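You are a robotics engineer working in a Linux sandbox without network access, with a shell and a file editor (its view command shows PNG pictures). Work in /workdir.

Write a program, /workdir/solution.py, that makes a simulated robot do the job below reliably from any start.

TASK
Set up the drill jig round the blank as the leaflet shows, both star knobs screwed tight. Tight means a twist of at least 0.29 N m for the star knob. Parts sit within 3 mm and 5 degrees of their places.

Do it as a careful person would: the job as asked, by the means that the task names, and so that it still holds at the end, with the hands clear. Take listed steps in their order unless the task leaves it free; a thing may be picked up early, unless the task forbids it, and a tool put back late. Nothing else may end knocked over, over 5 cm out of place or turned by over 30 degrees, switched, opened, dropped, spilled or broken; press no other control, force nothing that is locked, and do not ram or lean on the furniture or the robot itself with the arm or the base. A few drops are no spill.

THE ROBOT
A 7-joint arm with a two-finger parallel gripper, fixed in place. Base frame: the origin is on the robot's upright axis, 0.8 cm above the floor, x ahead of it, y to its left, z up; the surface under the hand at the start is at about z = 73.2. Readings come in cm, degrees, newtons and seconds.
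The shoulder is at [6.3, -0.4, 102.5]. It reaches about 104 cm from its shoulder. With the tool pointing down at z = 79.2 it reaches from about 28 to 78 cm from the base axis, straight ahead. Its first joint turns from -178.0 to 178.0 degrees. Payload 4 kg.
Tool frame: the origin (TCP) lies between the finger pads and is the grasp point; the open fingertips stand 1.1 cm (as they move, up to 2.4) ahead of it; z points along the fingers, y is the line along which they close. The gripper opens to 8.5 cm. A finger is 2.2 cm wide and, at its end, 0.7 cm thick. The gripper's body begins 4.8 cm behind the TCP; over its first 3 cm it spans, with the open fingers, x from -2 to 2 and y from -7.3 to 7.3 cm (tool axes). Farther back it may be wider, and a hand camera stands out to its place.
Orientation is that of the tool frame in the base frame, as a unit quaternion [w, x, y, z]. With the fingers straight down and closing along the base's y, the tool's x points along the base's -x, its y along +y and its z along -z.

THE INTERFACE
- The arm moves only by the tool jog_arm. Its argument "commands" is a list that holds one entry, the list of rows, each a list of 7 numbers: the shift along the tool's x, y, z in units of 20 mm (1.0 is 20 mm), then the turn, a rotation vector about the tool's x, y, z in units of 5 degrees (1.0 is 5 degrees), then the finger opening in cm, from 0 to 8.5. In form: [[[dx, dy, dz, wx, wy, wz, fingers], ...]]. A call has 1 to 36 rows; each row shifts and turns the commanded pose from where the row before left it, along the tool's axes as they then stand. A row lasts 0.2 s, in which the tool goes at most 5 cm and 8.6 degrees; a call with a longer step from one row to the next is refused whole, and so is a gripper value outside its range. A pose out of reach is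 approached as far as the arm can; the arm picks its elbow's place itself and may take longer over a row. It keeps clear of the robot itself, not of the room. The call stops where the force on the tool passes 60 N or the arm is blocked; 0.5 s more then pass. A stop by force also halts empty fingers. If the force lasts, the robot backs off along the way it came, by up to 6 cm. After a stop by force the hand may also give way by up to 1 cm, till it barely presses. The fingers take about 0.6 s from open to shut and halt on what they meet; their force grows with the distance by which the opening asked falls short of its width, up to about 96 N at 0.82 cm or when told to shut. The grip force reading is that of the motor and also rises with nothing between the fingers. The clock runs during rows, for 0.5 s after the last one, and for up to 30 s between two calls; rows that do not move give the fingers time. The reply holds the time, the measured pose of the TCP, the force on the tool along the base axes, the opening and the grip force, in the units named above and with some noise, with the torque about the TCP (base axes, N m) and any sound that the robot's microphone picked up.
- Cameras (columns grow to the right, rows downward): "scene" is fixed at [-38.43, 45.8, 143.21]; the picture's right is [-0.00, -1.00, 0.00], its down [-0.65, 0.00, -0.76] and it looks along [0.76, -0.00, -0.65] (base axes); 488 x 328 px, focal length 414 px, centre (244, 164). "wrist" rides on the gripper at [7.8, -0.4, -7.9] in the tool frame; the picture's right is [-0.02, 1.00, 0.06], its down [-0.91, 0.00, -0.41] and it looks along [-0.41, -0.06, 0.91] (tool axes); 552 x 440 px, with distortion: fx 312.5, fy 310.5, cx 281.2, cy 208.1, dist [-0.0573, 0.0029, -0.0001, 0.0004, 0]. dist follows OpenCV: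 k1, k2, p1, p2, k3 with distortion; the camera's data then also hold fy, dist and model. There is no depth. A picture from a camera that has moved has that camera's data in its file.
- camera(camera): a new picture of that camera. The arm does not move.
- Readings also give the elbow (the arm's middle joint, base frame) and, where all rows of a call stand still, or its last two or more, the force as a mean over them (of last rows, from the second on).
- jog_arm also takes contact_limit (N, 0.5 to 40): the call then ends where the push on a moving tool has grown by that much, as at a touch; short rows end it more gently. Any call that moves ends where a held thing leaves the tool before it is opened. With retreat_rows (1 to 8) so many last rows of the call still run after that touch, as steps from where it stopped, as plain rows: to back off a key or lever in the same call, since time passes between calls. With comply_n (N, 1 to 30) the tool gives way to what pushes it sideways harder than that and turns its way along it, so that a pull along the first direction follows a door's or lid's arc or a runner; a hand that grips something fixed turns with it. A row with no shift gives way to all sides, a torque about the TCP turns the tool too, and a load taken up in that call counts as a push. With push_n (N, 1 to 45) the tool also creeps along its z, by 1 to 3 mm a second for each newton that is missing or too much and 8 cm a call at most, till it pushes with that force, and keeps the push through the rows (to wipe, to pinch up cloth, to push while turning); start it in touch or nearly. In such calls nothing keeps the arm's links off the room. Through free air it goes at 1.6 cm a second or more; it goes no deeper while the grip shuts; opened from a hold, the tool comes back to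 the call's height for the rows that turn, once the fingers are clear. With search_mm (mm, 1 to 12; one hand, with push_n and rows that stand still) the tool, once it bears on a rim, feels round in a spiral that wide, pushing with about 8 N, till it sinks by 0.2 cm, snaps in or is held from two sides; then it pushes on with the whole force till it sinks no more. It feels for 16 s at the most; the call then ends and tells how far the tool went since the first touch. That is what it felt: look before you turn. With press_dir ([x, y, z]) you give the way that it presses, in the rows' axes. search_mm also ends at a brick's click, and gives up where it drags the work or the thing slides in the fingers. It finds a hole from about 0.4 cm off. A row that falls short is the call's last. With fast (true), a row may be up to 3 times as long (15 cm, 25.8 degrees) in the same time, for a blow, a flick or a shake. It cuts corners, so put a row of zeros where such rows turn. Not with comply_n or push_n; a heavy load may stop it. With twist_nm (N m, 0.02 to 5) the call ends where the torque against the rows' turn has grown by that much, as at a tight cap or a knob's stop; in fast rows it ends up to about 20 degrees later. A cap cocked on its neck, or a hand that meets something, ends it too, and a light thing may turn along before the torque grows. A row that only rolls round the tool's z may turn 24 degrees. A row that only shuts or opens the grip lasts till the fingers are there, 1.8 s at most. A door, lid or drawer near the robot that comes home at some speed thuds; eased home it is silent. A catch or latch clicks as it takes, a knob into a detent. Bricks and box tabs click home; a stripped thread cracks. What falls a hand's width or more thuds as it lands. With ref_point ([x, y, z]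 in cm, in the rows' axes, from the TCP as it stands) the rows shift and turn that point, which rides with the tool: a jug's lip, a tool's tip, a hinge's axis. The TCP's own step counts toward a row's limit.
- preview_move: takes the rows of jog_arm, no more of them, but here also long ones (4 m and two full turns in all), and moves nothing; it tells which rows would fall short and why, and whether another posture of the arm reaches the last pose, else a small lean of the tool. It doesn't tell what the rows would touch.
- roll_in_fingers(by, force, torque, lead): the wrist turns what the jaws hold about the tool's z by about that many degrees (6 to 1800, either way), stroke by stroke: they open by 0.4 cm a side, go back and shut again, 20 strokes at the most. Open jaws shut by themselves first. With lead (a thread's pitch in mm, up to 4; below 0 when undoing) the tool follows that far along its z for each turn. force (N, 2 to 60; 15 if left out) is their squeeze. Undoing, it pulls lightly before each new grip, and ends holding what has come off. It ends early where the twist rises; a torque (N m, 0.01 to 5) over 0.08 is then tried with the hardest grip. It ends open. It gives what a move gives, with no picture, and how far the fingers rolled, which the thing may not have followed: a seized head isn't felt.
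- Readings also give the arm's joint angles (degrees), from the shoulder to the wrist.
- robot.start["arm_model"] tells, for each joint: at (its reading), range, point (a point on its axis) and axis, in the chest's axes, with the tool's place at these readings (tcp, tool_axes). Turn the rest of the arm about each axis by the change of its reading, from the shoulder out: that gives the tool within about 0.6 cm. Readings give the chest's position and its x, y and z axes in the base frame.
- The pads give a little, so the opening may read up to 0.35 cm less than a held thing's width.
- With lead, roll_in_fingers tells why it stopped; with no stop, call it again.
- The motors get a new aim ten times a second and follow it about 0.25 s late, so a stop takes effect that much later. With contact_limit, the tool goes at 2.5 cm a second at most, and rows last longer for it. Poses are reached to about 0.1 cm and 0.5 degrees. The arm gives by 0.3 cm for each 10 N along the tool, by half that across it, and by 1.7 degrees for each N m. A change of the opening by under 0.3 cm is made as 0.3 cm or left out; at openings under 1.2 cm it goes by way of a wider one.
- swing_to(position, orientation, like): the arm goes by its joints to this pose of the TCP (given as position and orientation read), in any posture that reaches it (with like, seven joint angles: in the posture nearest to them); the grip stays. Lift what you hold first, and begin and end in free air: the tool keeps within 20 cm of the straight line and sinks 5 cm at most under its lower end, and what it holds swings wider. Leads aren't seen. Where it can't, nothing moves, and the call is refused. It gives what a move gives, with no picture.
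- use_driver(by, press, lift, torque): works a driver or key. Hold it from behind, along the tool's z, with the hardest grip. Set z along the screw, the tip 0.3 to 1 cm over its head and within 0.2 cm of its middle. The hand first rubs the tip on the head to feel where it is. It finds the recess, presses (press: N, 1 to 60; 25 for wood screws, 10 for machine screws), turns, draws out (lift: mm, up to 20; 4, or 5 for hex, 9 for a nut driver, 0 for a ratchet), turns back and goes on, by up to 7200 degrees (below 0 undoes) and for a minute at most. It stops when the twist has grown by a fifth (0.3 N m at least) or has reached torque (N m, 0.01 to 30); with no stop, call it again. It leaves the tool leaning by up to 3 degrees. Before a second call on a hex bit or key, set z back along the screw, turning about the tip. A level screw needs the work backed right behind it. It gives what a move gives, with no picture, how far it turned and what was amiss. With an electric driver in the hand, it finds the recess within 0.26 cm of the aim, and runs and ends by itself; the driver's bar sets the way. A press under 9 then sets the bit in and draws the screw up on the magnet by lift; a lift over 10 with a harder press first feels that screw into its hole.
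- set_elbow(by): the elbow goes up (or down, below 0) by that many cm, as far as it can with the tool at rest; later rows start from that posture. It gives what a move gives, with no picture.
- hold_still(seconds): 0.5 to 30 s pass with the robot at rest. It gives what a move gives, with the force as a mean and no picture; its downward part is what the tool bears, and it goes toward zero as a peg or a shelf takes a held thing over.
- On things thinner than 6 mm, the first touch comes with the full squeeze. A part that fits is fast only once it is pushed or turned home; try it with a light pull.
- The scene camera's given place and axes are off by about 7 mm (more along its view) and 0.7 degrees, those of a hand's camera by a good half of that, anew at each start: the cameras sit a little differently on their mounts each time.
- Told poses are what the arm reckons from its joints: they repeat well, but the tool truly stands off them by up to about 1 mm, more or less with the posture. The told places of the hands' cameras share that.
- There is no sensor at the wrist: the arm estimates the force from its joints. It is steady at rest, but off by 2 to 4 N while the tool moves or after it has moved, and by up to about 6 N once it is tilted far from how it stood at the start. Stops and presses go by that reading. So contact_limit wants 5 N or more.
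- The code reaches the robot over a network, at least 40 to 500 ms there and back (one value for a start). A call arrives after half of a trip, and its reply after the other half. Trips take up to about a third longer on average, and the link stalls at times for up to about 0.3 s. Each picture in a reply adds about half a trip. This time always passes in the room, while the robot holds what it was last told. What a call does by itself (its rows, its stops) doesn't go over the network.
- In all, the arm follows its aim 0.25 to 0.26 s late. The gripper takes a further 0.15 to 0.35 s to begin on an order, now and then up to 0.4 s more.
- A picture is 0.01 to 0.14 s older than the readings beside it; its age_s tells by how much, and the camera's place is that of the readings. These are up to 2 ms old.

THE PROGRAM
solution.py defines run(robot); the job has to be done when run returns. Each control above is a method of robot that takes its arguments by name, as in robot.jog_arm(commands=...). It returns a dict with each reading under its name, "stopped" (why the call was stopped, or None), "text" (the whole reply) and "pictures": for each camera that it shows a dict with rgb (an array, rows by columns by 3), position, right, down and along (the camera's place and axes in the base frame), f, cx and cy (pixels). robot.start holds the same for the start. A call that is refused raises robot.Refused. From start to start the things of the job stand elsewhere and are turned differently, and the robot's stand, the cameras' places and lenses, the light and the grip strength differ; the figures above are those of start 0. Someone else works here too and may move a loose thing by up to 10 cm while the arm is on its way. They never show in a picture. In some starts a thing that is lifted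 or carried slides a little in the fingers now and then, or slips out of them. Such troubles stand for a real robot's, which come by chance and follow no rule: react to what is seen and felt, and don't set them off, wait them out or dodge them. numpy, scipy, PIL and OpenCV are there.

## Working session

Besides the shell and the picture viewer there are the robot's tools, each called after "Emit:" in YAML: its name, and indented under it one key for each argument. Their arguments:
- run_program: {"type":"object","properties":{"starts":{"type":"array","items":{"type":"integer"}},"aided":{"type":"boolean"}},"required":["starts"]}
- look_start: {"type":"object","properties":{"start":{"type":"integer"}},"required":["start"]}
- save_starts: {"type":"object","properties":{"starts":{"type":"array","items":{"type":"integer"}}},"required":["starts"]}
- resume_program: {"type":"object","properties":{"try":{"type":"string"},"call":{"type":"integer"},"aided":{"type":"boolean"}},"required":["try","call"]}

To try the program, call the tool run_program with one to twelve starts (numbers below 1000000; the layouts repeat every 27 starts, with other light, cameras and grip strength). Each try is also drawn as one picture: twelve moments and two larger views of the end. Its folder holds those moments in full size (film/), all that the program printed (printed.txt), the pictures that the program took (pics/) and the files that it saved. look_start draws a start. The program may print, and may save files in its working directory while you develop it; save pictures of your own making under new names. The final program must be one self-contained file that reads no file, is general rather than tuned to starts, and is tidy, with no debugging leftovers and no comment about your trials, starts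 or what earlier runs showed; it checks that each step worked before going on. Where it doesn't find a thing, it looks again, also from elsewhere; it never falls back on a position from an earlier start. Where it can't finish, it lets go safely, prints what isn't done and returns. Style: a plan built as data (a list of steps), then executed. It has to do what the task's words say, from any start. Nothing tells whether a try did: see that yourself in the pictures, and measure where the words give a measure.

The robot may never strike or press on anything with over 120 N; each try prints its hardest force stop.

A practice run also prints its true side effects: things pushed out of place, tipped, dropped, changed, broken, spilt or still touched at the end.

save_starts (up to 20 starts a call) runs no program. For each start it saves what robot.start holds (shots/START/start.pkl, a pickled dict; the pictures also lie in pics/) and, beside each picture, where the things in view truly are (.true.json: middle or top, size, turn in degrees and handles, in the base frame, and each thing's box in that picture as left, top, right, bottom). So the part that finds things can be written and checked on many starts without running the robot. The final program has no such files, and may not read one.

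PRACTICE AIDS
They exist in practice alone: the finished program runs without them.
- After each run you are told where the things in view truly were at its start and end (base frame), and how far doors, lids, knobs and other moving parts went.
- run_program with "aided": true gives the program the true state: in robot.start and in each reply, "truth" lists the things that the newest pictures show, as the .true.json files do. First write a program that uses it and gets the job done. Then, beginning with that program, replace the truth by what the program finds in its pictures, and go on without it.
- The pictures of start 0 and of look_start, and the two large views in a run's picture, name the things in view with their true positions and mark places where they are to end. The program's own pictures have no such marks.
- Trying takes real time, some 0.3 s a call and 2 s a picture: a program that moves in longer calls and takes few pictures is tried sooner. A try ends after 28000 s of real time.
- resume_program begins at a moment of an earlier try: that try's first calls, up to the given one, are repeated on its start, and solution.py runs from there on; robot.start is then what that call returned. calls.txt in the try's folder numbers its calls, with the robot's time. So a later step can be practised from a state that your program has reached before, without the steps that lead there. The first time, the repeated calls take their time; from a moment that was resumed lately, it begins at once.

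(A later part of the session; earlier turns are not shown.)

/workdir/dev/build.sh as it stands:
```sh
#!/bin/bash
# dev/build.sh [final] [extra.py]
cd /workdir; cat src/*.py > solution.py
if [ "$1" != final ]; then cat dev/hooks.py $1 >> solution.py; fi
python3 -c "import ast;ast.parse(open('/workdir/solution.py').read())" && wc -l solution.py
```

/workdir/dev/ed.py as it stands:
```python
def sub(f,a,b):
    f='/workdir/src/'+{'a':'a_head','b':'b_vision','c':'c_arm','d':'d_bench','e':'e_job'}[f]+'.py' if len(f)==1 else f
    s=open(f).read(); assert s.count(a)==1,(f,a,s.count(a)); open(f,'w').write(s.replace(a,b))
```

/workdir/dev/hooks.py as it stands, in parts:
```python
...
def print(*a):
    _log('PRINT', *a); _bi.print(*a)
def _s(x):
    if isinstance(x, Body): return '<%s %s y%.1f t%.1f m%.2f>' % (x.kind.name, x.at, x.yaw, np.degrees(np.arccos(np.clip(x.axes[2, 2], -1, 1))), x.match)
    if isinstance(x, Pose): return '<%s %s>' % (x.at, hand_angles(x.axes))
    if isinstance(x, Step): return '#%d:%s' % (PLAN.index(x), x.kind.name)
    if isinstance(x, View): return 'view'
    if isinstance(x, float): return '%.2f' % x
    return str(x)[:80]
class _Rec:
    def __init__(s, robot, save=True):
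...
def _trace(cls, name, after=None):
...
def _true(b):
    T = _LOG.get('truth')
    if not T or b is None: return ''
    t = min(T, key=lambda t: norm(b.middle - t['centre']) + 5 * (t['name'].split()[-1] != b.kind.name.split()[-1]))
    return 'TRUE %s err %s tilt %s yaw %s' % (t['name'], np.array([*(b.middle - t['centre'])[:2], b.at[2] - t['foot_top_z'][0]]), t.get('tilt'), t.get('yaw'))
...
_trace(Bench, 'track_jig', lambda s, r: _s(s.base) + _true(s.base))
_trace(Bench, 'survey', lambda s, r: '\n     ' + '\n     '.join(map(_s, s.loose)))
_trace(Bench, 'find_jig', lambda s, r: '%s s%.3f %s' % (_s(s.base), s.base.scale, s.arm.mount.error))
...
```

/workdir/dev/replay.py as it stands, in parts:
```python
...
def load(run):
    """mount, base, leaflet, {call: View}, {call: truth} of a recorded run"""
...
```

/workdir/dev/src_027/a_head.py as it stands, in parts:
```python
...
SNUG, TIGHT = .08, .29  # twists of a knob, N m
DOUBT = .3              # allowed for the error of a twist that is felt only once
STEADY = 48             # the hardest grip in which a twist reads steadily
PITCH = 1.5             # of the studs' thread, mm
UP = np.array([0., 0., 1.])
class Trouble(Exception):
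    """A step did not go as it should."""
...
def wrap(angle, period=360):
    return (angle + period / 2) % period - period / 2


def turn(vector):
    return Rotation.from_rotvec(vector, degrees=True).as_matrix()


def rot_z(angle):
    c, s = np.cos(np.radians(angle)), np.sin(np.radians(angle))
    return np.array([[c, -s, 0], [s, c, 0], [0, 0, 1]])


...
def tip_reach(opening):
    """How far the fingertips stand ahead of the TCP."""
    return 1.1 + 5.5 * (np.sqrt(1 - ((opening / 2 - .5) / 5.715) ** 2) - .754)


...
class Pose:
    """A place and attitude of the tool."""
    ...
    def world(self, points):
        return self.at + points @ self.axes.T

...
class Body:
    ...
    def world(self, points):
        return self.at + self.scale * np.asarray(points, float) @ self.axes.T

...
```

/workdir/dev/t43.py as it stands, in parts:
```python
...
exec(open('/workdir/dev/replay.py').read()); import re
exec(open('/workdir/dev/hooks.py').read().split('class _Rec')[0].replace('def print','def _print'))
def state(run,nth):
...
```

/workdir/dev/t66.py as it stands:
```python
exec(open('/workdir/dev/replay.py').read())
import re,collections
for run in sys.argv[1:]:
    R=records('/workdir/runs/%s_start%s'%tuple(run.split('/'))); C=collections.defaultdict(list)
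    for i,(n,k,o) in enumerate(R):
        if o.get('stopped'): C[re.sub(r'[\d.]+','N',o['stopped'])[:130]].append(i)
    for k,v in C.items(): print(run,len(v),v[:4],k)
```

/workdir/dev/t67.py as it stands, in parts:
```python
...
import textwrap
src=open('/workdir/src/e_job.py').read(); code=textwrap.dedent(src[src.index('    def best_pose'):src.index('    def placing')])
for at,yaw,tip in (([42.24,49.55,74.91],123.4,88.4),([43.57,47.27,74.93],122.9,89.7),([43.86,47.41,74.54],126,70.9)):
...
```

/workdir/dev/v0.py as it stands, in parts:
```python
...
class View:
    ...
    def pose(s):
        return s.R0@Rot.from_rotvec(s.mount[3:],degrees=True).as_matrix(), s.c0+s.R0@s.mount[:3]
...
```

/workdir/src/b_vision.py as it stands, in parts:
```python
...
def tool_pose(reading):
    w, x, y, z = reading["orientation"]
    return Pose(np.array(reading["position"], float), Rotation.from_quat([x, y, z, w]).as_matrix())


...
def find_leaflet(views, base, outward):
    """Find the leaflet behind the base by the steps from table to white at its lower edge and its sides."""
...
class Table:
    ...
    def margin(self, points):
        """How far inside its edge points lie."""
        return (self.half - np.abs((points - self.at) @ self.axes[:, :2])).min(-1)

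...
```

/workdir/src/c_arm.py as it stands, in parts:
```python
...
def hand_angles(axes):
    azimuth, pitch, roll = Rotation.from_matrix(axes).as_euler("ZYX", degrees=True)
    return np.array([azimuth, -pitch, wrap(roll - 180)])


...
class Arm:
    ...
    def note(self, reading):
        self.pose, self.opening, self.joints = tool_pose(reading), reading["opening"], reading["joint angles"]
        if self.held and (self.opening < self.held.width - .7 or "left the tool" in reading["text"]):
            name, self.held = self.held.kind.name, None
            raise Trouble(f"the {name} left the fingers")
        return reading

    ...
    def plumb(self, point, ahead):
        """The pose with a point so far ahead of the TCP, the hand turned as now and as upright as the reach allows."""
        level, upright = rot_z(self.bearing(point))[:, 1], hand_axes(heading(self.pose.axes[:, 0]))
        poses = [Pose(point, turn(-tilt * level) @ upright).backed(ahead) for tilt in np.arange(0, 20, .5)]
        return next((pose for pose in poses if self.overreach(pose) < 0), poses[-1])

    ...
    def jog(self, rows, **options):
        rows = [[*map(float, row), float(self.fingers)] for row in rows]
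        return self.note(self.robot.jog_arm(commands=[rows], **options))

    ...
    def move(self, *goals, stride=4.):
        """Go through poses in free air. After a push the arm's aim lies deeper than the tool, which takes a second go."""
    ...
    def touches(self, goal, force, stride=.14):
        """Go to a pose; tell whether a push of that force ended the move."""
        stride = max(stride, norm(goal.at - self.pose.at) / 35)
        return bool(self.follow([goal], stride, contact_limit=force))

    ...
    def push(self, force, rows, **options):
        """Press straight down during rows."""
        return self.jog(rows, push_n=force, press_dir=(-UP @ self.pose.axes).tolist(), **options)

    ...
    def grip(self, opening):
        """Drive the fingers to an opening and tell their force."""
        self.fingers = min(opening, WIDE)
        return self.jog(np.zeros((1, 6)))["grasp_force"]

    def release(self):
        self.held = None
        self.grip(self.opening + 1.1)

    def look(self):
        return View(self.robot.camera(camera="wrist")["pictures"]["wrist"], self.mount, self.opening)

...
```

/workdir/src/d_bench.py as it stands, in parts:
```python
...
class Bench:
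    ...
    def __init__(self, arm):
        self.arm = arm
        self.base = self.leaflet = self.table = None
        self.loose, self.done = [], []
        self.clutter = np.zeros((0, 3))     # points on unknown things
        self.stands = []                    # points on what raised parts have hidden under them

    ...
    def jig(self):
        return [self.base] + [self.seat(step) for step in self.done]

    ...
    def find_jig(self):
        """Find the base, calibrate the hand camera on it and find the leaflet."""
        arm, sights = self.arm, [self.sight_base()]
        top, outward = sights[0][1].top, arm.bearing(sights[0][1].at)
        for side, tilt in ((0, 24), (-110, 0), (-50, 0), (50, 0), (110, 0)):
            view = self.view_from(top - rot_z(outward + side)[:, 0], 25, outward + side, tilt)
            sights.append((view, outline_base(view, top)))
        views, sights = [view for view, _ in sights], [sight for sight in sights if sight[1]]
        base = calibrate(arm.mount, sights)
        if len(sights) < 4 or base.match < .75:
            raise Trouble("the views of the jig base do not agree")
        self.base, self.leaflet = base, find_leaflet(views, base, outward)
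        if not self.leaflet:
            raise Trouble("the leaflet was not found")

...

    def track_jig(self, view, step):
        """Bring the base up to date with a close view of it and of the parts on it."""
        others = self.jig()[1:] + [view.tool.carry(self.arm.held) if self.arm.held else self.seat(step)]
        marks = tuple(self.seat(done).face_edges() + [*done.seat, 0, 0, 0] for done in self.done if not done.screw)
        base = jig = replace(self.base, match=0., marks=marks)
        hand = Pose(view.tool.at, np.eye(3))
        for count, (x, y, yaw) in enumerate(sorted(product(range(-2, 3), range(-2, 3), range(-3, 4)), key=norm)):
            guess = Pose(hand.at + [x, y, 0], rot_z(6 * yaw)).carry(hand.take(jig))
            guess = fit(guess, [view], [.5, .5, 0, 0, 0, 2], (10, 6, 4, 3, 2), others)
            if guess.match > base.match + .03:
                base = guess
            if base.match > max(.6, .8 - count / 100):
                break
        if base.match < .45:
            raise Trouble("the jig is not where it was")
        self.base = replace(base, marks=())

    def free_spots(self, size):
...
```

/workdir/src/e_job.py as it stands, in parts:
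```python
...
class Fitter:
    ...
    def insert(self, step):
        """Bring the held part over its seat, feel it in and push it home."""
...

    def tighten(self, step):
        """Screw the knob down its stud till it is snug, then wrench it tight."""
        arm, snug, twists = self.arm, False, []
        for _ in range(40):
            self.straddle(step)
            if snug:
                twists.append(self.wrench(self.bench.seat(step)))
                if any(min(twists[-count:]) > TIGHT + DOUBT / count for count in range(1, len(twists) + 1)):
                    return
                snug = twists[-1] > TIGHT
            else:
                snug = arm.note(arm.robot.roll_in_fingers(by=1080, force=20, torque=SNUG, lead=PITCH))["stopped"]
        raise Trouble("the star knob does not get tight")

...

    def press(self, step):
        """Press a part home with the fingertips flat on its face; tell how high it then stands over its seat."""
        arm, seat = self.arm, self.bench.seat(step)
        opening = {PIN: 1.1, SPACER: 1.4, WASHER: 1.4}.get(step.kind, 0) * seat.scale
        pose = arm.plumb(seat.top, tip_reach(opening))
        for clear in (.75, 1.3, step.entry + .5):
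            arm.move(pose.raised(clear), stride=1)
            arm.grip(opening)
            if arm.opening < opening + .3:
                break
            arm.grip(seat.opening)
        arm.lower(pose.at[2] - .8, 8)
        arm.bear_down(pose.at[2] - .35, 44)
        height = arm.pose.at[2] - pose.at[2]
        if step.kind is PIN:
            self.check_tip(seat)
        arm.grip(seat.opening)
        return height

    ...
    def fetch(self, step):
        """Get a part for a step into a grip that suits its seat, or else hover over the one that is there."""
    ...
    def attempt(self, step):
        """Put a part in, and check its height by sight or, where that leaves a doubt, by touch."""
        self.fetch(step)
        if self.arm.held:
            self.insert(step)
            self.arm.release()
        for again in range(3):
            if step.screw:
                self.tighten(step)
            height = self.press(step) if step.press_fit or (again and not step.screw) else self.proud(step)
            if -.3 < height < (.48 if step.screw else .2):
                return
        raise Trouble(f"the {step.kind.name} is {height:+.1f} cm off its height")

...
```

```bash
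cd /workdir && cp -r src dev/src_028 && python3 - <<'E'
exec(open('dev/ed.py').read())
s=open('src/e_job.py').read()
a,b=s.index('    def tighten(self, step):'),s.index('    def press(self, step):')
s=s[:a]+'''    def tighten(self, step, snug):
        """Screw the knob down its stud unless it may be snug already, then wrench it tight."""
        arm, twists = self.arm, []
        for _ in range(40):
            self.straddle(step, snug)
            if snug:
                twist, dragged = self.wrench(step)
                twists.append(twist)
                doubt = DOUBT / 3 if dragged else DOUBT
                if any(min(twists[-count:]) > TIGHT + doubt / count for count in range(1, len(twists) + 1)):
                    return
                snug = dragged or twist > TIGHT
            else:
                snug = bool(arm.note(arm.robot.roll_in_fingers(by=1080, force=20, torque=SNUG, lead=PITCH))["stopped"])
        raise Trouble("the star knob does not get tight")

    def straddle(self, step, watch):
        """Centre the open fingers on the knob as the jig now stands; to watch the jig, with the camera beside it."""
        arm, seat = self.arm, self.bench.seat(step)
        arm.fingers = seat.opening
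        arm.move(arm.plumb(seat.top + 4 * UP, 2), stride=4.5)
        if watch:
            arm.move(Pose(arm.pose.at, arm.pose.axes @ rot_z(arm.twist(arm.pose) - 25)))
        self.bench.track_jig(arm.look(), step)
        seat = self.bench.seat(step)
        ahead = tip_reach(seat.width) - 1.15 * seat.scale
        arm.move(arm.plumb(seat.top + 3 * UP, ahead))
        arm.touches(arm.plumb(seat.top, ahead), 12, stride=.5)

    def wrench(self, step):
        """Turn a knob by small steps, bearing on it to hold the jig. Tell the twist and whether the jig turned along."""
        arm, bench, knob = self.arm, self.bench, self.bench.seat(step)
        if abs(wrap(bench.base.yaw - bench.first_yaw)) > 23:
            raise Trouble("the jig has turned too far to tighten the star knob")
        notch, moments, twists = np.outer([1, 0, 0], [0, 0, 0, 0, 0, .4]), [], []
        idle = np.mean([arm.jog(notch)["moment"][2] for _ in range(4)])
        squeeze, height = arm.grip(0), arm.pose.at[2]
        if abs(arm.opening - knob.width) > .38:
            raise Trouble("the fingers missed the star knob")
        if squeeze > STEADY:
            squeeze = arm.grip(knob.width - .92 * STEADY / squeeze)
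        force = float(np.clip(squeeze - 20, 12, 30))
        arm.push(force, np.zeros((6, 6)))
        yaw = bench.see_jig(arm.look(), step).yaw
        for count in range(1, 19):
            moments.append(arm.push(force, notch)["moment"][2] - idle)
            twists.append(sum(moments[-4:]) / 4)
            dragged = wrap(yaw - bench.see_jig(arm.look(), step).yaw) > 3
            slack = count > 7 and twists[-1] < TIGHT / 2
            if dragged or slack or twists[-1] > TIGHT + 1.35 * DOUBT or arm.pose.at[2] < height - 1:
                break
        arm.release()
        arm.move(arm.plumb(arm.pose.at + 3 * UP, 0))
        return max(twists), dragged

'''+s[b:]
open('src/e_job.py','w').write(s)
sub('e',"""        self.fetch(step)
        if self.arm.held:
            self.insert(step)
            self.arm.release()
        for again in range(3):
            if step.screw:
                self.tighten(step)
""","""        self.fetch(step)
        was_in = not self.arm.held
        if not was_in:
            self.insert(step)
            self.arm.release()
        for again in range(3):
            if step.screw:
                self.tighten(step, snug=was_in or again > 0)
""")
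sub('d','''    def track_jig(self, view, step):
        """Bring the base up to date with a close view of it and of the parts on it."""
''','''    def see_jig(self, view, step):
        """The base as a close view of it and of the parts on it shows it."""
''')
sub('d',"        self.base = replace(base, marks=())\n","        return replace(base, marks=())\n\n    def track_jig(self, view, step):\n        self.base = self.see_jig(view, step)\n")
sub('d',"self.base = self.leaflet = self.table = None","self.base = self.first_yaw = self.leaflet = self.table = None")
sub('d',"self.base, self.leaflet = base, find_leaflet(views, base, outward)","self.base, self.first_yaw, self.leaflet = base, base.yaw, find_leaflet(views, base, outward)")
sub('dev/hooks.py',"_trace(Bench, 'survey'","_trace(Bench, 'see_jig', lambda s, r: _true(r))\n_trace(Bench, 'survey'")
E
cat dev/kn.sh; grep -h "J\[" runs/027_start2*/log.txt | grep " roll " | sed 's/.*J\[//' | awk '{print $NF}' | tr -d ']' | sort -n | uniq -c | awk '{printf "%s:%s ",$2,$1}'
```

```text
#!/bin/bash
# knob summary: r roll, ! stopped, (shift,turn of the base), W steps=twist
for f in /workdir/runs/$1_start${2:-*}/log.txt; do echo -n "$(basename $(dirname $f) | cut -d t -f3): "; awk '/^attempt/{k=($2 ~ /star/)} k&&/^tighten/{printf "T "} /roll/{ if ($0 ~ /twist/) printf "r! "; else printf "r "} /push_n.: (1[2-9]|[23][0-9])\./{n++} /wrench/{printf "W%d=%s ", n-1, $NF; n=0} /proud #1[45]/{printf "h%s | ", $5} k&&/PRINT P/{printf "[%s] ", substr($0,33)} /track_jig/{s=$0; sub(/.*<jig base \[/,"",s); gsub(/[]y]/,"",s); split(s,a," "); d=sqrt((a[1]-x)^2+(a[2]-y)^2); t=a[4]-w; if(k&&(d>.4||t>3||t<-3)) printf "(%.1f,%.0f) ",d,t; x=a[1];y=a[2];w=a[4]}' $f; echo; done
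-172:1 -170:1 -169:1 -168:4 -167:5 -166:3 -165:3 -164:5 -163:8 -162:4 -161:4 -160:4 -159:2 -156:1 -155:1 -152:1 -151:1 -130:1 -114:1 -104:1 -96:1 -90:1 -88:1 -82:1 -76:2 -70:1 -67:1 -66:1 -64:1 -63:1 -62:1 -52:1 -50:2 -47:1 -46:1 -42:1 -38:1 -30:1 -23:1 -21:1 -19:1 -17:1 -10:1 -6:1 -3:1 17:1 
```

```bash
cd /workdir && sed -i 's|/wrench/{printf "W%d=%s ", n-1, $NF; n=0}|/wrench/{s=$0; sub(/.*=> /,"",s); printf "W%d=%s", n-1, s; n=0}|' dev/kn.sh && python3 - <<'E'
exec(open('dev/ed.py').read())
sub('dev/hooks.py',"    if isinstance(x, float): return '%.2f' % x\n","    if isinstance(x, float): return '%.2f' % x\n    if isinstance(x, tuple) and len(x) == 2: return '%.2f%s' % (x[0], 'D' * bool(x[1]))\n")
E
dev/build.sh; sed -n 4,40p dev/fake.py | cut -c1-200
```

```text
1869 solution.py
class Fake:
    class Refused(Exception): pass
    def __init__(s,i):
        s.start=pickle.load(open(f'/workdir/shots/{i}/start.pkl','rb')); s.pose=tool_pose(s.start); s.width=0; s.trace=[]; s.t=0; s.j7=s.start['joint angles'][6]; s.arm=None
    def set_elbow(s,by): return s.jog_arm([[[0,0,0,0,0,0,8.5]]])
    def jog_arm(s,commands,**k):
        rows=np.array(commands[0]); assert 1<=len(rows)<=36
        for r in rows:
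            if norm(r[:3])*2>5 or norm(r[3:6])*5>(24 if not r[:5].any() else 8.6): raise s.Refused('long row %s'%r)
            old=s.arm.twist(s.pose)
            s.pose=Pose(s.pose.world(2*r[:3]),s.pose.axes@turn(5*r[3:6])); s.t+=.2
            s.j7+=wrap(s.arm.twist(s.pose)-old); s.op=max(r[6],s.width if r[6]==0 else 0)
            s.trace.append((s.pose,s.op,s.arm.held,s.j7))
        s.t+=1
        x,y,z,w=Rotation.from_matrix(s.pose.axes).as_quat()
        return {'position':s.pose.at,'orientation':[w,x,y,z],'opening':s.op,'grasp_force':40.,'joint angles':[0,0,0,0,0,0,s.j7],'text':'','stopped':None}
def make(i):
    r=Fake(i); f=Fitter(r); r.arm=f.arm; b=f.bench
    T=json.load(open(f'/workdir/shots/{i}/pics/000_scene.true.json'))['things']; s=T[0]['size'][0]/22.4
    B=[Body(NAME[t['name']],np.array([*t['centre'][:2],t['foot_top_z'][0]]),rot_z(t.get('yaw') or 0),s,1.) for t in T if t['name'] in NAME]
    b.base,b.loose=B[0],B[1:]; x=LF[i]; b.leaflet=lf=Leaflet(np.array([x[0],x[1],b.level]),rot_z(np.degrees(x[2])),21.6*x[4])
    t=b.table=Table.__new__(Table); t.at=lf.at-2*lf.axes[:,0]; t.axes=lf.axes; t.half=np.array([28,38.])
    f.arm.look=lambda: None; b.refind=lambda part,view: part; b.inspect=lambda g: replace(g,match=1.)
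    close=f.close_on
    def close_on(p): r.width=p.width; close(p)
    f.close_on=close_on
    def insert(step):
        entry=step.clear*b.base.scale-1; pose=f.placing(f.arm.held,b.seat(step),entry+1); b.carry(pose.raised(entry+1)); f.check('carry'); f.arm.move(f.aligned(b.seat(step))); f.arm.release(); f.arm.r
    f.insert=insert; f.notes=[]
    def check(tag,skip=None):
        hand=part=9; top=0; sh=99; el=0; wr=0
        for k,(pose,op,held,j7) in enumerate(r.trace):
            pts=b.obstacles(pose.at,30,skip); g=hand_gaps(pose,pts,op); f.worst=(k,len(r.trace),pose.local(pts[g.argmin()]),pts[g.argmin()]-b.base.at) if g.min(initial=9)<hand else getattr(f,'worst',0
            if held:
                h=pose.carry(held); part=min(part,h.distance(pts).min(initial=9)); top=max(top,h.skin()[:,2].min()-b.level)
            if abs(j7)>170: f.notes.append('J7!')
        f.last=(hand,part,top,len(r.trace))
```

Emit:
run_program:
  starts: [247,281,255,246,257,108]
  aided: true

```text
start 247: the program ran to its end; ended at 1220 s after 552 calls; force stops 0; side effects: none; picture: runs/029_start247/film.png
truly, at the start (base frame, cm): jig base middle [56.3, 22.6, 78.6], turned -79.0 degrees; locating pin middle [39.0, 28.7, 76.5], turned 47.0 degrees; rest button middle [48.9, -10.9, 76.0], turned -22.0 degrees; locating pin middle [33.2, 36.9, 76.5], turned 113.0 degrees; rest button middle [66.3, 18.7, 76.0], turned 83.0 degrees; aluminium blank middle [54.3, 0.8, 75.4], turned -97.0 degrees; bush plate middle [44.6, 17.7, 76.4], turned 88.0 degrees; gold drill bush middle [46.7, -1.7, 76.0], turned -146.0 degrees; black drill bush middle [58.8, 48.3, 76.0], turned -48.0 degrees; black drill bush middle [64.9, 25.2, 76.0], turned 37.0 degrees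; gold drill bush middle [43.8, 41.8, 76.0], turned -145.0 degrees; spacer middle [61.7, 2.3, 76.3], turned 93.0 degrees; thick washer middle [56.9, 40.8, 76.4], turned -163.0 degrees; spacer middle [54.8, 54.7, 76.3], turned -102.0 degrees; thick washer middle [48.6, 38.3, 76.4], turned 10.0 degrees; star knob middle [44.5, 48.8, 76.4], turned 64.0 degrees
truly, at the end (base frame, cm): jig base middle [59.6, 23.7, 78.6], turned -98.0 degrees; aluminium blank middle [59.6, 23.7, 78.5], turned -98.0 degrees; bush plate middle [59.6, 23.7, 80.3], turned 82.0 degrees; gold drill bush middle [60.3, 28.1, 80.8], turned -138.0 degrees; black drill bush middle [59.9, 25.1, 80.8], turned -17.0 degrees; black drill bush middle [59.4, 22.3, 80.8], turned 56.0 degrees; gold drill bush middle [59.0, 19.4, 80.8], turned -173.0 degrees; thick washer middle [60.9, 33.0, 81.1], turned 132.0 degrees; spacer middle [60.9, 33.0, 78.2], turned -83.0 degrees; thick washer middle [58.3, 14.3, 81.1], turned -47.0 degrees; star knob middle [60.9, 33.0, 83.0], turned 131.0 degrees; star knob middle [58.3, 14.3, 83.0], turned 81.0 degrees; drill jig leaflet middle [77.4, 26.4, 87.5], turned -77.0 degrees; washer pegs middle [52.8, 39.5, 75.6], turned -163.0 degrees; plate rest middle [44.5, 14.8, 75.3], turned -94.0 degrees; pin rail middle [36.8, 43.1, 75.4], turned -79.0 degrees
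The jig is set up and both knobs are tight.

start 281: the program ran to its end; ended at 1492 s after 573 calls; force stops 0; side effects: none; picture: runs/029_start281/film.png
truly, at the start (base frame, cm): jig base middle [60.0, 19.7, 76.9], turned -92.0 degrees; locating pin middle [58.3, 48.7, 74.8], turned -94.0 degrees; rest button middle [38.4, -3.4, 74.3], turned 161.0 degrees; locating pin middle [46.0, 34.4, 74.8], turned 132.0 degrees; rest button middle [54.3, 43.1, 74.3], turned 61.0 degrees; aluminium blank middle [69.9, 40.6, 73.7], turned 68.0 degrees; bush plate middle [44.2, 20.2, 74.7], turned 87.0 degrees; gold drill bush middle [77.3, 44.2, 74.3], turned 94.0 degrees; black drill bush middle [61.0, 36.8, 74.3], turned -131.0 degrees; black drill bush middle [63.2, 46.2, 74.3], turned -13.0 degrees; gold drill bush middle [59.0, 0.1, 74.3], turned -59.0 degrees; spacer middle [53.5, 37.9, 74.7], turned 86.0 degrees; thick washer middle [46.8, -0.3, 74.8], turned 88.0 degrees; spacer middle [54.5, -6.2, 74.7], turned -108.0 degrees; thick washer middle [44.5, -8.5, 74.8], turned 68.0 degrees; star knob middle [74.9, -10.6, 74.7], turned 20.0 degrees
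truly, at the end (base frame, cm): jig base middle [60.8, 20.2, 76.9], turned -96.0 degrees; aluminium blank middle [60.8, 20.2, 76.9], turned 84.0 degrees; bush plate middle [60.8, 20.2, 78.6], turned 84.0 degrees; gold drill bush middle [61.3, 24.6, 79.1], turned 178.0 degrees; black drill bush middle [60.7, 18.8, 79.1], turned -96.0 degrees; black drill bush middle [61.0, 21.7, 79.1], turned 35.0 degrees; gold drill bush middle [60.3, 15.9, 79.1], turned -46.0 degrees; thick washer middle [59.8, 10.8, 79.4], turned 124.0 degrees; spacer middle [61.8, 29.6, 76.5], turned -24.0 degrees; thick washer middle [61.8, 29.6, 79.4], turned 129.0 degrees; star knob middle [59.8, 10.8, 81.3], turned -103.0 degrees; star knob middle [61.8, 29.6, 81.3], turned -132.0 degrees; drill jig leaflet middle [81.2, 16.4, 86.8], turned -102.0 degrees; plate rest middle [45.7, 19.9, 73.6], turned -110.0 degrees; pin rail middle [50.9, 47.4, 73.8], turned -102.0 degrees; washer pegs middle [45.7, -4.4, 74.0], turned -106.0 degrees
Picture 2 of the leaflet: the rest button is not where it was.
Picture 7 of the leaflet: the gold bush left the fingers.
The jig is set up and both knobs are tight.

start 255: the program ran to its end; ended at 1261 s after 613 calls; force stops 0; side effects: none; picture: runs/029_start255/film.png
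truly, at the start (base frame, cm): jig base middle [36.9, 39.2, 78.0], turned -32.0 degrees; locating pin middle [17.1, 48.8, 76.0], turned -158.0 degrees; rest button middle [18.9, 53.0, 75.6], turned -56.0 degrees; locating pin middle [16.1, 62.8, 76.0], turned 119.0 degrees; rest button middle [21.1, 48.7, 75.6], turned -137.0 degrees; aluminium blank middle [25.5, 56.2, 75.0], turned -26.0 degrees; bush plate middle [30.5, 29.6, 76.1], turned 158.0 degrees; gold drill bush middle [19.5, 66.1, 75.6], turned 44.0 degrees; black drill bush middle [28.1, 63.4, 75.6], turned 76.0 degrees; black drill bush middle [27.8, 67.4, 75.6], turned 43.0 degrees; gold drill bush middle [27.5, 25.9, 75.6], turned 128.0 degrees; spacer middle [16.0, 36.5, 75.9], turned -52.0 degrees; thick washer middle [52.3, 31.3, 76.1], turned -22.0 degrees; spacer middle [56.3, 17.3, 75.9], turned 97.0 degrees; thick washer middle [60.0, 29.1, 76.1], turned 180.0 degrees; star knob middle [68.0, 30.9, 76.0], turned -72.0 degrees
truly, at the end (base frame, cm): jig base middle [36.9, 39.2, 78.0], turned -32.0 degrees; aluminium blank middle [36.9, 39.2, 77.9], turned 148.0 degrees; bush plate middle [37.0, 39.2, 79.6], turned 148.0 degrees; gold drill bush middle [33.5, 41.4, 80.0], turned 89.0 degrees; black drill bush middle [38.1, 38.5, 80.0], turned -28.0 degrees; black drill bush middle [35.8, 39.9, 80.0], turned -60.0 degrees; gold drill bush middle [40.4, 37.1, 80.0], turned 132.0 degrees; thick washer middle [44.3, 34.6, 80.3], turned -66.0 degrees; spacer middle [29.5, 43.9, 77.6], turned -140.0 degrees; thick washer middle [29.4, 43.8, 80.3], turned -167.0 degrees; star knob middle [29.5, 43.8, 82.1], turned 148.0 degrees; star knob middle [44.4, 34.6, 82.1], turned -156.0 degrees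; plate rest middle [30.4, 30.6, 75.0], turned -42.0 degrees; pin rail middle [12.1, 46.1, 75.1], turned -42.0 degrees; drill jig leaflet middle [54.7, 57.8, 87.6], turned -41.0 degrees; washer pegs middle [56.0, 30.2, 75.3], turned -15.0 degrees
Picture 7 of the leaflet: the fingers missed the gold bush.
The jig is set up and both knobs are tight.

start 246: the program ran to its end; ended at 1157 s after 518 calls; force stops 1, the hardest at 60 N; side effects: none; picture: runs/029_start246/film.png
truly, at the start (base frame, cm): jig base middle [33.3, 50.5, 77.5], turned -22.0 degrees; locating pin middle [5.7, 69.6, 75.6], turned 81.0 degrees; rest button middle [4.7, 51.6, 75.1], turned -20.0 degrees; locating pin middle [12.5, 59.3, 75.6], turned 26.0 degrees; rest button middle [4.4, 64.6, 75.1], turned 172.0 degrees; aluminium blank middle [16.7, 69.6, 74.6], turned -54.0 degrees; bush plate middle [25.1, 40.1, 75.7], turned -15.0 degrees; gold drill bush middle [29.5, 64.6, 75.1], turned -137.0 degrees; black drill bush middle [10.2, 62.1, 75.1], turned 76.0 degrees; black drill bush middle [34.0, 32.0, 75.1], turned 159.0 degrees; gold drill bush middle [16.4, 49.7, 75.1], turned 81.0 degrees; spacer middle [42.3, 55.9, 75.4], turned 66.0 degrees; thick washer middle [46.3, 32.8, 75.7], turned 109.0 degrees; spacer middle [18.0, 55.6, 75.4], turned -108.0 degrees; thick washer middle [51.0, 27.1, 75.7], turned -42.0 degrees; star knob middle [34.4, 62.4, 75.5], turned -19.0 degrees
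truly, at the end (base frame, cm): jig base middle [32.9, 50.6, 77.5], turned -25.0 degrees; aluminium blank middle [32.9, 50.6, 77.5], turned 155.0 degrees; bush plate middle [32.9, 50.6, 79.1], turned -25.0 degrees; gold drill bush middle [29.2, 52.3, 79.5], turned 172.0 degrees; black drill bush middle [31.6, 51.2, 79.5], turned 147.0 degrees; black drill bush middle [34.1, 50.1, 79.5], turned -96.0 degrees; gold drill bush middle [36.6, 49.0, 79.5], turned 30.0 degrees; spacer middle [40.8, 46.9, 77.2], turned -42.0 degrees; thick washer middle [40.8, 47.0, 79.8], turned 96.0 degrees; thick washer middle [25.0, 54.2, 79.8], turned 30.0 degrees; star knob middle [40.8, 47.0, 81.6], turned 146.0 degrees; star knob middle [25.0, 54.2, 81.6], turned -27.0 degrees; plate rest middle [24.7, 41.5, 74.6], turned -34.0 degrees; pin rail middle [6.3, 57.3, 74.6], turned -44.0 degrees; drill jig leaflet middle [48.6, 69.1, 88.0], turned -40.0 degrees; washer pegs middle [48.5, 30.0, 74.9], turned -51.0 degrees
Picture 5 of the leaflet: the spacer left the fingers.
The jig is set up and both knobs are tight.

start 257: the program ran to its end; ended at 1326 s after 685 calls; force stops 0; side effects: none; picture: runs/029_start257/film.png
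truly, at the start (base frame, cm): jig base middle [36.4, 63.3, 77.5], turned -44.0 degrees; locating pin middle [21.9, 64.5, 75.6], turned 9.0 degrees; rest button middle [42.0, 43.8, 75.1], turned 91.0 degrees; locating pin middle [36.1, 36.6, 75.6], turned 163.0 degrees; rest button middle [23.6, 74.4, 75.1], turned 56.0 degrees; aluminium blank middle [13.9, 76.6, 74.6], turned -28.0 degrees; bush plate middle [27.8, 46.4, 75.8], turned 141.0 degrees; gold drill bush middle [52.3, 30.7, 75.1], turned 151.0 degrees; black drill bush middle [45.2, 35.3, 75.1], turned 62.0 degrees; black drill bush middle [11.8, 65.3, 75.1], turned -161.0 degrees; gold drill bush middle [16.3, 87.0, 75.1], turned -43.0 degrees; spacer middle [38.0, 46.5, 75.5], turned -32.0 degrees; thick washer middle [47.9, 41.6, 75.7], turned -31.0 degrees; spacer middle [57.1, 51.6, 75.5], turned -173.0 degrees; thick washer middle [54.9, 36.6, 75.7], turned 134.0 degrees; star knob middle [7.5, 70.1, 75.5], turned 88.0 degrees
truly, at the end (base frame, cm): jig base middle [35.6, 63.1, 77.5], turned -41.0 degrees; aluminium blank middle [35.6, 63.1, 77.5], turned -41.0 degrees; bush plate middle [35.6, 63.1, 79.1], turned 139.0 degrees; gold drill bush middle [32.6, 65.7, 79.5], turned 110.0 degrees; black drill bush middle [34.6, 64.0, 79.5], turned 159.0 degrees; black drill bush middle [36.6, 62.2, 79.5], turned -86.0 degrees; gold drill bush middle [38.6, 60.5, 79.5], turned -24.0 degrees; spacer middle [42.1, 57.5, 77.2], turned 54.0 degrees; thick washer middle [42.1, 57.4, 79.8], turned 22.0 degrees; spacer middle [29.2, 68.8, 77.2], turned -94.0 degrees; thick washer middle [29.1, 68.7, 79.8], turned -176.0 degrees; star knob middle [29.1, 68.8, 81.6], turned 152.0 degrees; star knob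 middle [42.1, 57.4, 81.6], turned -158.0 degrees; drill jig leaflet middle [47.4, 77.2, 88.1], turned -36.0 degrees; plate rest middle [26.0, 47.5, 74.7], turned -33.0 degrees; pin rail middle [6.7, 62.1, 74.7], turned -36.0 degrees
The jig is set up and both knobs are tight.

start 108: the program ran to its end; ended at 1265 s after 519 calls; force stops 0; side effects: none; picture: runs/029_start108/film.png
truly, at the start (base frame, cm): jig base middle [42.3, 53.0, 76.7], turned -41.0 degrees; locating pin middle [69.6, 44.5, 74.8], turned -61.0 degrees; rest button middle [5.5, 62.1, 74.3], turned 57.0 degrees; locating pin middle [27.7, 57.7, 74.8], turned -15.0 degrees; rest button middle [56.0, 45.5, 74.3], turned -102.0 degrees; aluminium blank middle [15.4, 72.7, 73.8], turned 39.0 degrees; bush plate middle [36.2, 44.5, 74.9], turned 138.0 degrees; gold drill bush middle [26.8, 63.6, 74.3], turned -7.0 degrees; black drill bush middle [44.7, 30.4, 74.3], turned 65.0 degrees; black drill bush middle [49.2, 31.2, 74.3], turned 178.0 degrees; gold drill bush middle [41.7, 63.1, 74.3], turned 85.0 degrees; spacer middle [41.2, 66.6, 74.7], turned -61.0 degrees; thick washer middle [51.3, 39.3, 75.0], turned 126.0 degrees; spacer middle [19.1, 64.9, 74.7], turned -161.0 degrees; thick washer middle [55.8, 32.2, 75.0], turned -77.0 degrees; star knob middle [28.1, 69.0, 74.7], turned -165.0 degrees
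truly, at the end (base frame, cm): jig base middle [43.3, 55.3, 76.7], turned -42.0 degrees; aluminium blank middle [43.3, 55.4, 76.6], turned 138.0 degrees; bush plate middle [43.3, 55.4, 78.2], turned 139.0 degrees; gold drill bush middle [40.4, 58.0, 78.6], turned -26.0 degrees; black drill bush middle [42.4, 56.3, 78.6], turned 168.0 degrees; black drill bush middle [44.3, 54.5, 78.6], turned -78.0 degrees; gold drill bush middle [46.3, 52.8, 78.6], turned 79.0 degrees; thick washer middle [49.6, 49.7, 78.9], turned 122.0 degrees; thick washer middle [37.0, 60.9, 78.9], turned -10.0 degrees; star knob middle [49.6, 49.8, 80.6], turned -32.0 degrees; star knob middle [37.0, 60.9, 80.6], turned -162.0 degrees; drill jig leaflet middle [54.2, 72.5, 86.9], turned -41.0 degrees; plate rest middle [35.9, 43.3, 73.9], turned -59.0 degrees; pin rail middle [12.5, 60.8, 73.9], turned -41.0 degrees; washer pegs middle [53.6, 35.8, 74.2], turned -57.0 degrees
The jig is set up and both knobs are tight.
```

```bash
cd /workdir && dev/kn.sh 029 | cut -c1-420; cat > dev/t70.py <<'E'
# wrench traces: per step twist(0.1 Nm)/jig turn seen
import sys,re,numpy as np
for run in sys.argv[1:]:
    L=open('/workdir/runs/%s_start%s/log.txt'%tuple(run.split('/'))).read().split('\n')
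    for i,l in enumerate(L):
        if l.startswith('  wrench'):
            j=i
            while 'track_jig' not in L[j]: j-=1
            S=L[j:i]; M=lambda s: float(re.search(r'M\[(.*?)\]',s)[1].split()[2])
            k=next(n for n,s in enumerate(S) if 'contact_limit' in s); idle=np.mean([M(s) for s in S[k+1:k+5]])
            P=[s for s in S if 'push_n' in s]; Y=[float(re.search(r' y(\S+) t',s)[1]) for s in S if 'see_jig' in s or 'track_jig' in s]
            z=[float(re.search(r'-> <\[(.*?)\]',s)[1].split()[2]) for s in P]
            print(run,P[0].split()[0],'push',re.search(r"push_n': ([\d.]{2,4})",P[0])[1],'g',re.search(r'/(\d+) ',P[0])[1],'idle %.2f'%idle,'dz %.1f'%(z[-1]-z[0]),'y0 %.1f'%(Y[1]-Y[0]),' '.join('%d%s'%(round(10*(M(s)-idle)),'/%.0f'%(Y[1]-y) if abs(Y[1]-y)>.6 else '') for s,y in zip(P[1:],Y[2:])),l.split('=>')[1])
E
python3 dev/t70.py 029/247 029/281 029/108 029/246 | cut -c1-200
```

```text
108: T r r r! W8=0.06 r! (0.9,-5) W14=0.71 h0.01 | T r r r! W9=0.15 r! (1.4,3) W18=0.90 (0.4,0) h-0.04 | 
246: T r r r! W15=0.75 h-0.06 | T r r r! W18=0.47 W6=0.73 h0.17 | 
247: T r r r! W8=0.03 r! W8=0.10 r! (0.6,-3) W5=0.34D (0.8,-3) W4=0.30D (0.8,-3) W3=0.46D (0.9,-4) h0.10 | T r r r! W8=0.23 r! W7=0.55D (0.3,-4) h0.04 | 
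255: T r r r! W8=0.14 r! W18=0.69 h0.02 | T r r r! W8=0.11 r! W18=0.57 W18=0.62 h0.16 | 
257: T r r r! W8=0.20 r! W18=0.37 W18=0.65 h-0.12 | T r r (0.7,4) r r! W8=0.09 r! W14=0.44 W18=0.67 h-0.16 | 
281: T r r r! W10=0.35 W8=0.77 (0.5,-3) h0.12 | T r r r! W8=0.04 r! W6=0.73 h0.13 | 
029/247 324 push 23.9 g 44 idle 0.06 dz -0.1 y0 0.1 1 0 -2 -3 2 -1 -2 -4  0.03 
029/247 360 push 23.7 g 43 idle 0.06 dz -0.2 y0 0.2 -2 -3 3 0 1 0 -4 -1  0.10 
029/247 396 push 24.1 g 44 idle 0.10 dz -0.1 y0 -0.1 3 4 4/1 2/1 4/3  0.34D 
029/247 421 push 23.9 g 44 idle 0.05 dz -0.1 y0 0.0 -1 -1/2 6/2 9/3  0.30D 
029/247 444 push 23.2 g 44 idle 0.13 dz -0.0 y0 -0.1 2 8/2 9/3  0.46D 
029/247 495 push 23.6 g 44 idle 0.09 dz -0.1 y0 0.2 2 2 3 1/1 -2/1 3/1 2/1 -1/1  0.23 
029/247 531 push 23.2 g 43 idle -0.02 dz -0.1 y0 0.1 5/1 4/1 2/2 10/2 1/2 0/2 7/4  0.55D 
029/281 412 push 15.5 g 35 idle 0.05 dz -0.2 y0 0.0 2 3 3 3 4 0 6 4 -4 -1  0.35 
029/281 447 push 15.2 g 36 idle 0.08 dz -0.2 y0 0.1 7 4 3 0 10/1 7/2 9/2 4/3  0.77 
029/281 518 push 15.6 g 36 idle 0.08 dz -0.1 y0 0.2 1 0 0 -3 -2 -2 2 -4  0.04 
029/281 554 push 16.0 g 36 idle 0.05 dz -0.0 y0 0.1 5 6 6 6 9 9/1  0.73 
029/108 326 push 22.2 g 42 idle -0.00 dz -0.1 y0 0.0 0 2 0 -2 3 2 -2 -2  0.06 
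029/108 363 push 24.5 g 44 idle 0.05 dz -0.2 y0 -0.5 -2 5 2 -3 1 0 5 5 6 3 4 8 7 9  0.71 
029/108 437 push 15.1 g 35 idle 0.09 dz -0.0 y0 0.7 2/1 -1/1 -1/1 -1/1 2/1 0/1 1/1 2/1 0/1  0.15 
029/108 476 push 27.6 g 48 idle 0.04 dz -0.5 y0 0.8 5 -3 6 -1 3 4 10 6 6 0 0 5 4 4 6 10 8 12  0.90 
029/246 370 push 12.6 g 32 idle 0.05 dz -0.2 y0 -0.1 -1 -1 0 -2 3 4 -2 5 7 3 4 6 9 8 7  0.75 
029/246 447 push 20.9 g 41 idle 0.08 dz -0.2 y0 -0.1 1 0 -2 0 3 -1 3 2 4 -3 6 1/1 3/1 5/1 2/1 4/1 8/1 5/1  0.47 
029/246 499 push 20.5 g 40 idle 0.05 dz -0.1 y0 0.0 4 6 7 9 6/2 7/2  0.73 
```

```bash
cd /workdir && cat > dev/t71.py <<'E'
# path of the plate's carry, in the jig's frame (x along, y across, z over the table), and the table's margin
exec(open('/workdir/dev/replay.py').read())
import re
for run in sys.argv[1:]:
    m,base,lf,tb,ks,Z,T,R=load(run); L=open('/workdir/runs/%s_start%s/log.txt'%tuple(run.split('/'))).read().split('\n')
    i=next(i for i,l in enumerate(L) if l.startswith('insert #7')); n=int(L[i+1].split()[0]); held=np.array(re.findall(r'\[(.*?)\]',L[i-1])[1].split(),float)
    print(run,[l[:110] for l in L[i-9:i] if l.startswith('pick')],'op',R[n-1][2]['opening'],'dt %.1f'%(R[n][2]['t']-R[n-1][2]['t'])); p=tool_pose(R[n-1][2]); out=[]
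    for r in np.array([[0]*7]+R[n][1]['commands'][0]):
        p=Pose(p.world(2*r[:3]),p.axes@turn(5*r[3:6])); c=p.world(held); q=(c-base.at)@base.axes
        out.append('%.1f,%.1f,%.1f a%.0f m%.0f'%(*q,hand_angles(p.axes)[0],tb.margin(c)))
    print('   ',' | '.join(out))
E
python3 dev/t71.py 029/255; python3 dev/t66.py 029/246 | grep passed | cut -c1-30; grep -E "^(attempt|pick|drag|set_down|PRINT)" runs/029_start255/log.txt | sed -n '/#7/,/#10/p' | cut -c1-130
```

```text
029/255 ['pick <bush plate [30.51 29.6  75.52] y158.4 t0.0 m0.94> <[30.51 29.6  77.98] [-21.63  -0.     0.  ]>'] op 3.89 dt 3.6
    0.4,11.5,1.2 a-21 m6 | 0.4,11.5,3.1 a-21 m6 | 0.4,11.5,5.1 a-21 m6 | -0.1,10.5,5.1 a-22 m7 | -0.7,9.5,5.1 a-23 m8 | -0.7,8.4,5.1 a-24 m9 | -0.8,7.4,5.6 a-25 m10 | -0.8,6.3,5.6 a-26 m11 | -0.8,5.8,6.6 a-27 m12 | -0.9,5.3,7.5 a-27 m12 | -0.9,4.2,8.6 a-28 m13 | -0.9,3.2,8.6 a-29 m15 | -1.0,2.1,8.6 a-30 m16 | -0.5,1.1,8.6 a-31 m17 | -0.1,-0.0,8.6 a-32 m18 | -0.1,-0.0,8.1 a-32 m18
029/246 1 [141] stopped in row
attempt #7:bush plate
pick <bush plate [30.51 29.6  75.52] y158.4 t0.0 m0.94> <[30.51 29.6  77.98] [-21.63  -0.     0.  ]>
attempt #8:gold bush
pick <gold bush [27.49 25.91 74.36] y48.9 t0.0 m0.93> <[27.49 25.91 78.25] [48.92 -0.    0.  ]>
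attempt #9:gold bush
pick <gold bush [19.5  66.13 74.36] y48.9 t0.0 m0.90> <[19.5  66.13 78.25] [78.92 -0.    0.  ]>
PRINT Picture 7 of the leaflet: the fingers missed the gold bush.
attempt #9:gold bush
pick <gold bush [24.8  58.51 74.36] y0.0 t0.0 m0.79> <[24.8  58.51 78.25] [ 0. -0.  0.]>
attempt #10:black bush
```

```bash
cd /workdir && f=runs/029_start246/log.txt; n=$(grep -n "^    141 " $f | cut -d: -f1); sed -n "$((n-3)),$((n+3))p" $f | cut -c1-135; python3 - <<'E'
exec(open('dev/ed.py').read())
sub('e',"        return max(twists), dragged\n","        return max(*twists, dragged * np.mean(moments[-2:])), dragged\n")
sub('e',"bench.first_yaw)) > 23:","bench.first_yaw)) > 21:")
E
python3 dev/t70.py 029/255 029/257 | cut -c1-170; grep -h see_jig runs/029_start*/log.txt | grep star | sed 's/.* m\([0-9.]*\)>.*/\1/' | sort -n | head -5 | tr '\n' ' '
```

```text
    138 t223 jog_ n2 g1.1  -> <[28.38 52.55 79.25] [-16.32  -0.02   0.92]> F[-3. -4. 36.] M[-0.25  0.09  0.16] op1.13/2    J[ 76  50  1
    139 t224 jog_ n2 g1.1  -> <[28.38 52.55 79.25] [-16.33   0.1    0.94]> F[-3. -6. 38.] M[-0.27  0.15  0.16] op1.13/3    J[ 76  50  1
    140 t225 jog_ n2 g1.1  -> <[28.38 52.56 79.24] [-16.32  -0.03   1.04]> F[-4. -5. 41.] M[-0.36  0.15  0.12] op1.13/3    J[ 76  50  1
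    141 t226 jog_ n2 g1.1  -> <[28.38 52.53 79.3 ] [-16.21   0.02   0.7 ]> F[-2. -2.  6.] M[-0.14 -0.06  0.04] op1.13/1 at 60 N (the re
    142 t228 jog_ n1 g0.0  -> <[28.39 52.54 79.32] [-16.32  -0.26   1.  ]> F[-2.  1.  3.] M[-0.48 -0.09  0.08] op0.77/91    J[ 76  50  
  check_tip <locating pin [28.38 52.57 74.74] y157.6 t0.0 m0.91> => None tip 0.800
    143 t230 jog_ n1 g3.0  -> <[28.47 52.57 79.19] [-16.32  -0.05   1.15]> F[-1.  1. -1.] M[-0.02 -0.13  0.04] op3.00/0    J[ 76  50  1
029/255 365 push 17.7 g 37 idle 0.02 dz -0.0 y0 0.0 1 0 2 1 1 2 -1 3  0.14 
029/255 401 push 17.5 g 36 idle -0.01 dz -0.4 y0 0.0 2 3 4 3 5 5 4 5 6 7 8 7 4 6 6 6 6 5  0.69 
029/255 483 push 17.6 g 38 idle 0.04 dz -0.0 y0 -0.8 1 1 1 0 -1 1 2/-1 3  0.11 
029/255 519 push 18.0 g 37 idle 0.01 dz -0.5 y0 -0.7 2 2 3 5 4/-1 3 4 4/-1 4/-1 1 2/-1 3/-1 4/-1 5/-1 6 7/-1 5/-1 6/-1  0.57 
029/255 570 push 17.5 g 38 idle 0.02 dz -0.5 y0 -0.7 2 6 7 6 7 4/-1 7/-1 5 4/-1 7/-1 5/-1 5/-1 4/-1 3/-1 3/-1 1/-1 2 4  0.62 
029/257 385 push 23.1 g 44 idle -0.04 dz -0.2 y0 0.1 0 1 2 1 3 2 0 0  0.20 
029/257 422 push 23.2 g 43 idle 0.00 dz -0.5 y0 0.1 1 2 2 4 3 3 2 2 5 2 5 2 3 1 3 0 2 4  0.37 
029/257 474 push 15.6 g 36 idle -0.11 dz -0.6 y0 0.1 1 3 5 6 5 6 7 5 6 7 6 4 5 6 5 5 4 2  0.65 
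029/257 561 push 22.6 g 44 idle -0.01 dz -0.3 y0 -0.1 0 1 3 -1/1 1/1 1/1 1/1 2/1  0.09 
029/257 598 push 23.5 g 43 idle -0.05 dz -0.6 y0 -0.2 3 3 3 2 5/1 4/1 5/1 4/1 3/1 5/1 3/1 1/1 -1/1 1/1  0.44 
029/257 642 push 13.2 g 34 idle -0.06 dz -0.3 y0 0.0 5 5 6/1 5/1 6/1 7/1 6/1 8/1 7/1 5/1 4/1 6/1 7/1 5/1 5/1 5/1 5/1 2/1  0.67 
0.64 0.64 0.64 0.64 0.64 
```

```bash
cd /workdir && grep -n "dragged \* np.mean\|first_yaw)) >" src/e_job.py && dev/build.sh && rm -rf dev/src_030 && cp -r src dev/src_030
```

```text
303:        if abs(wrap(bench.base.yaw - bench.first_yaw)) > 21:
324:        return max(*twists, dragged * np.mean(moments[-2:])), dragged
1869 solution.py
```

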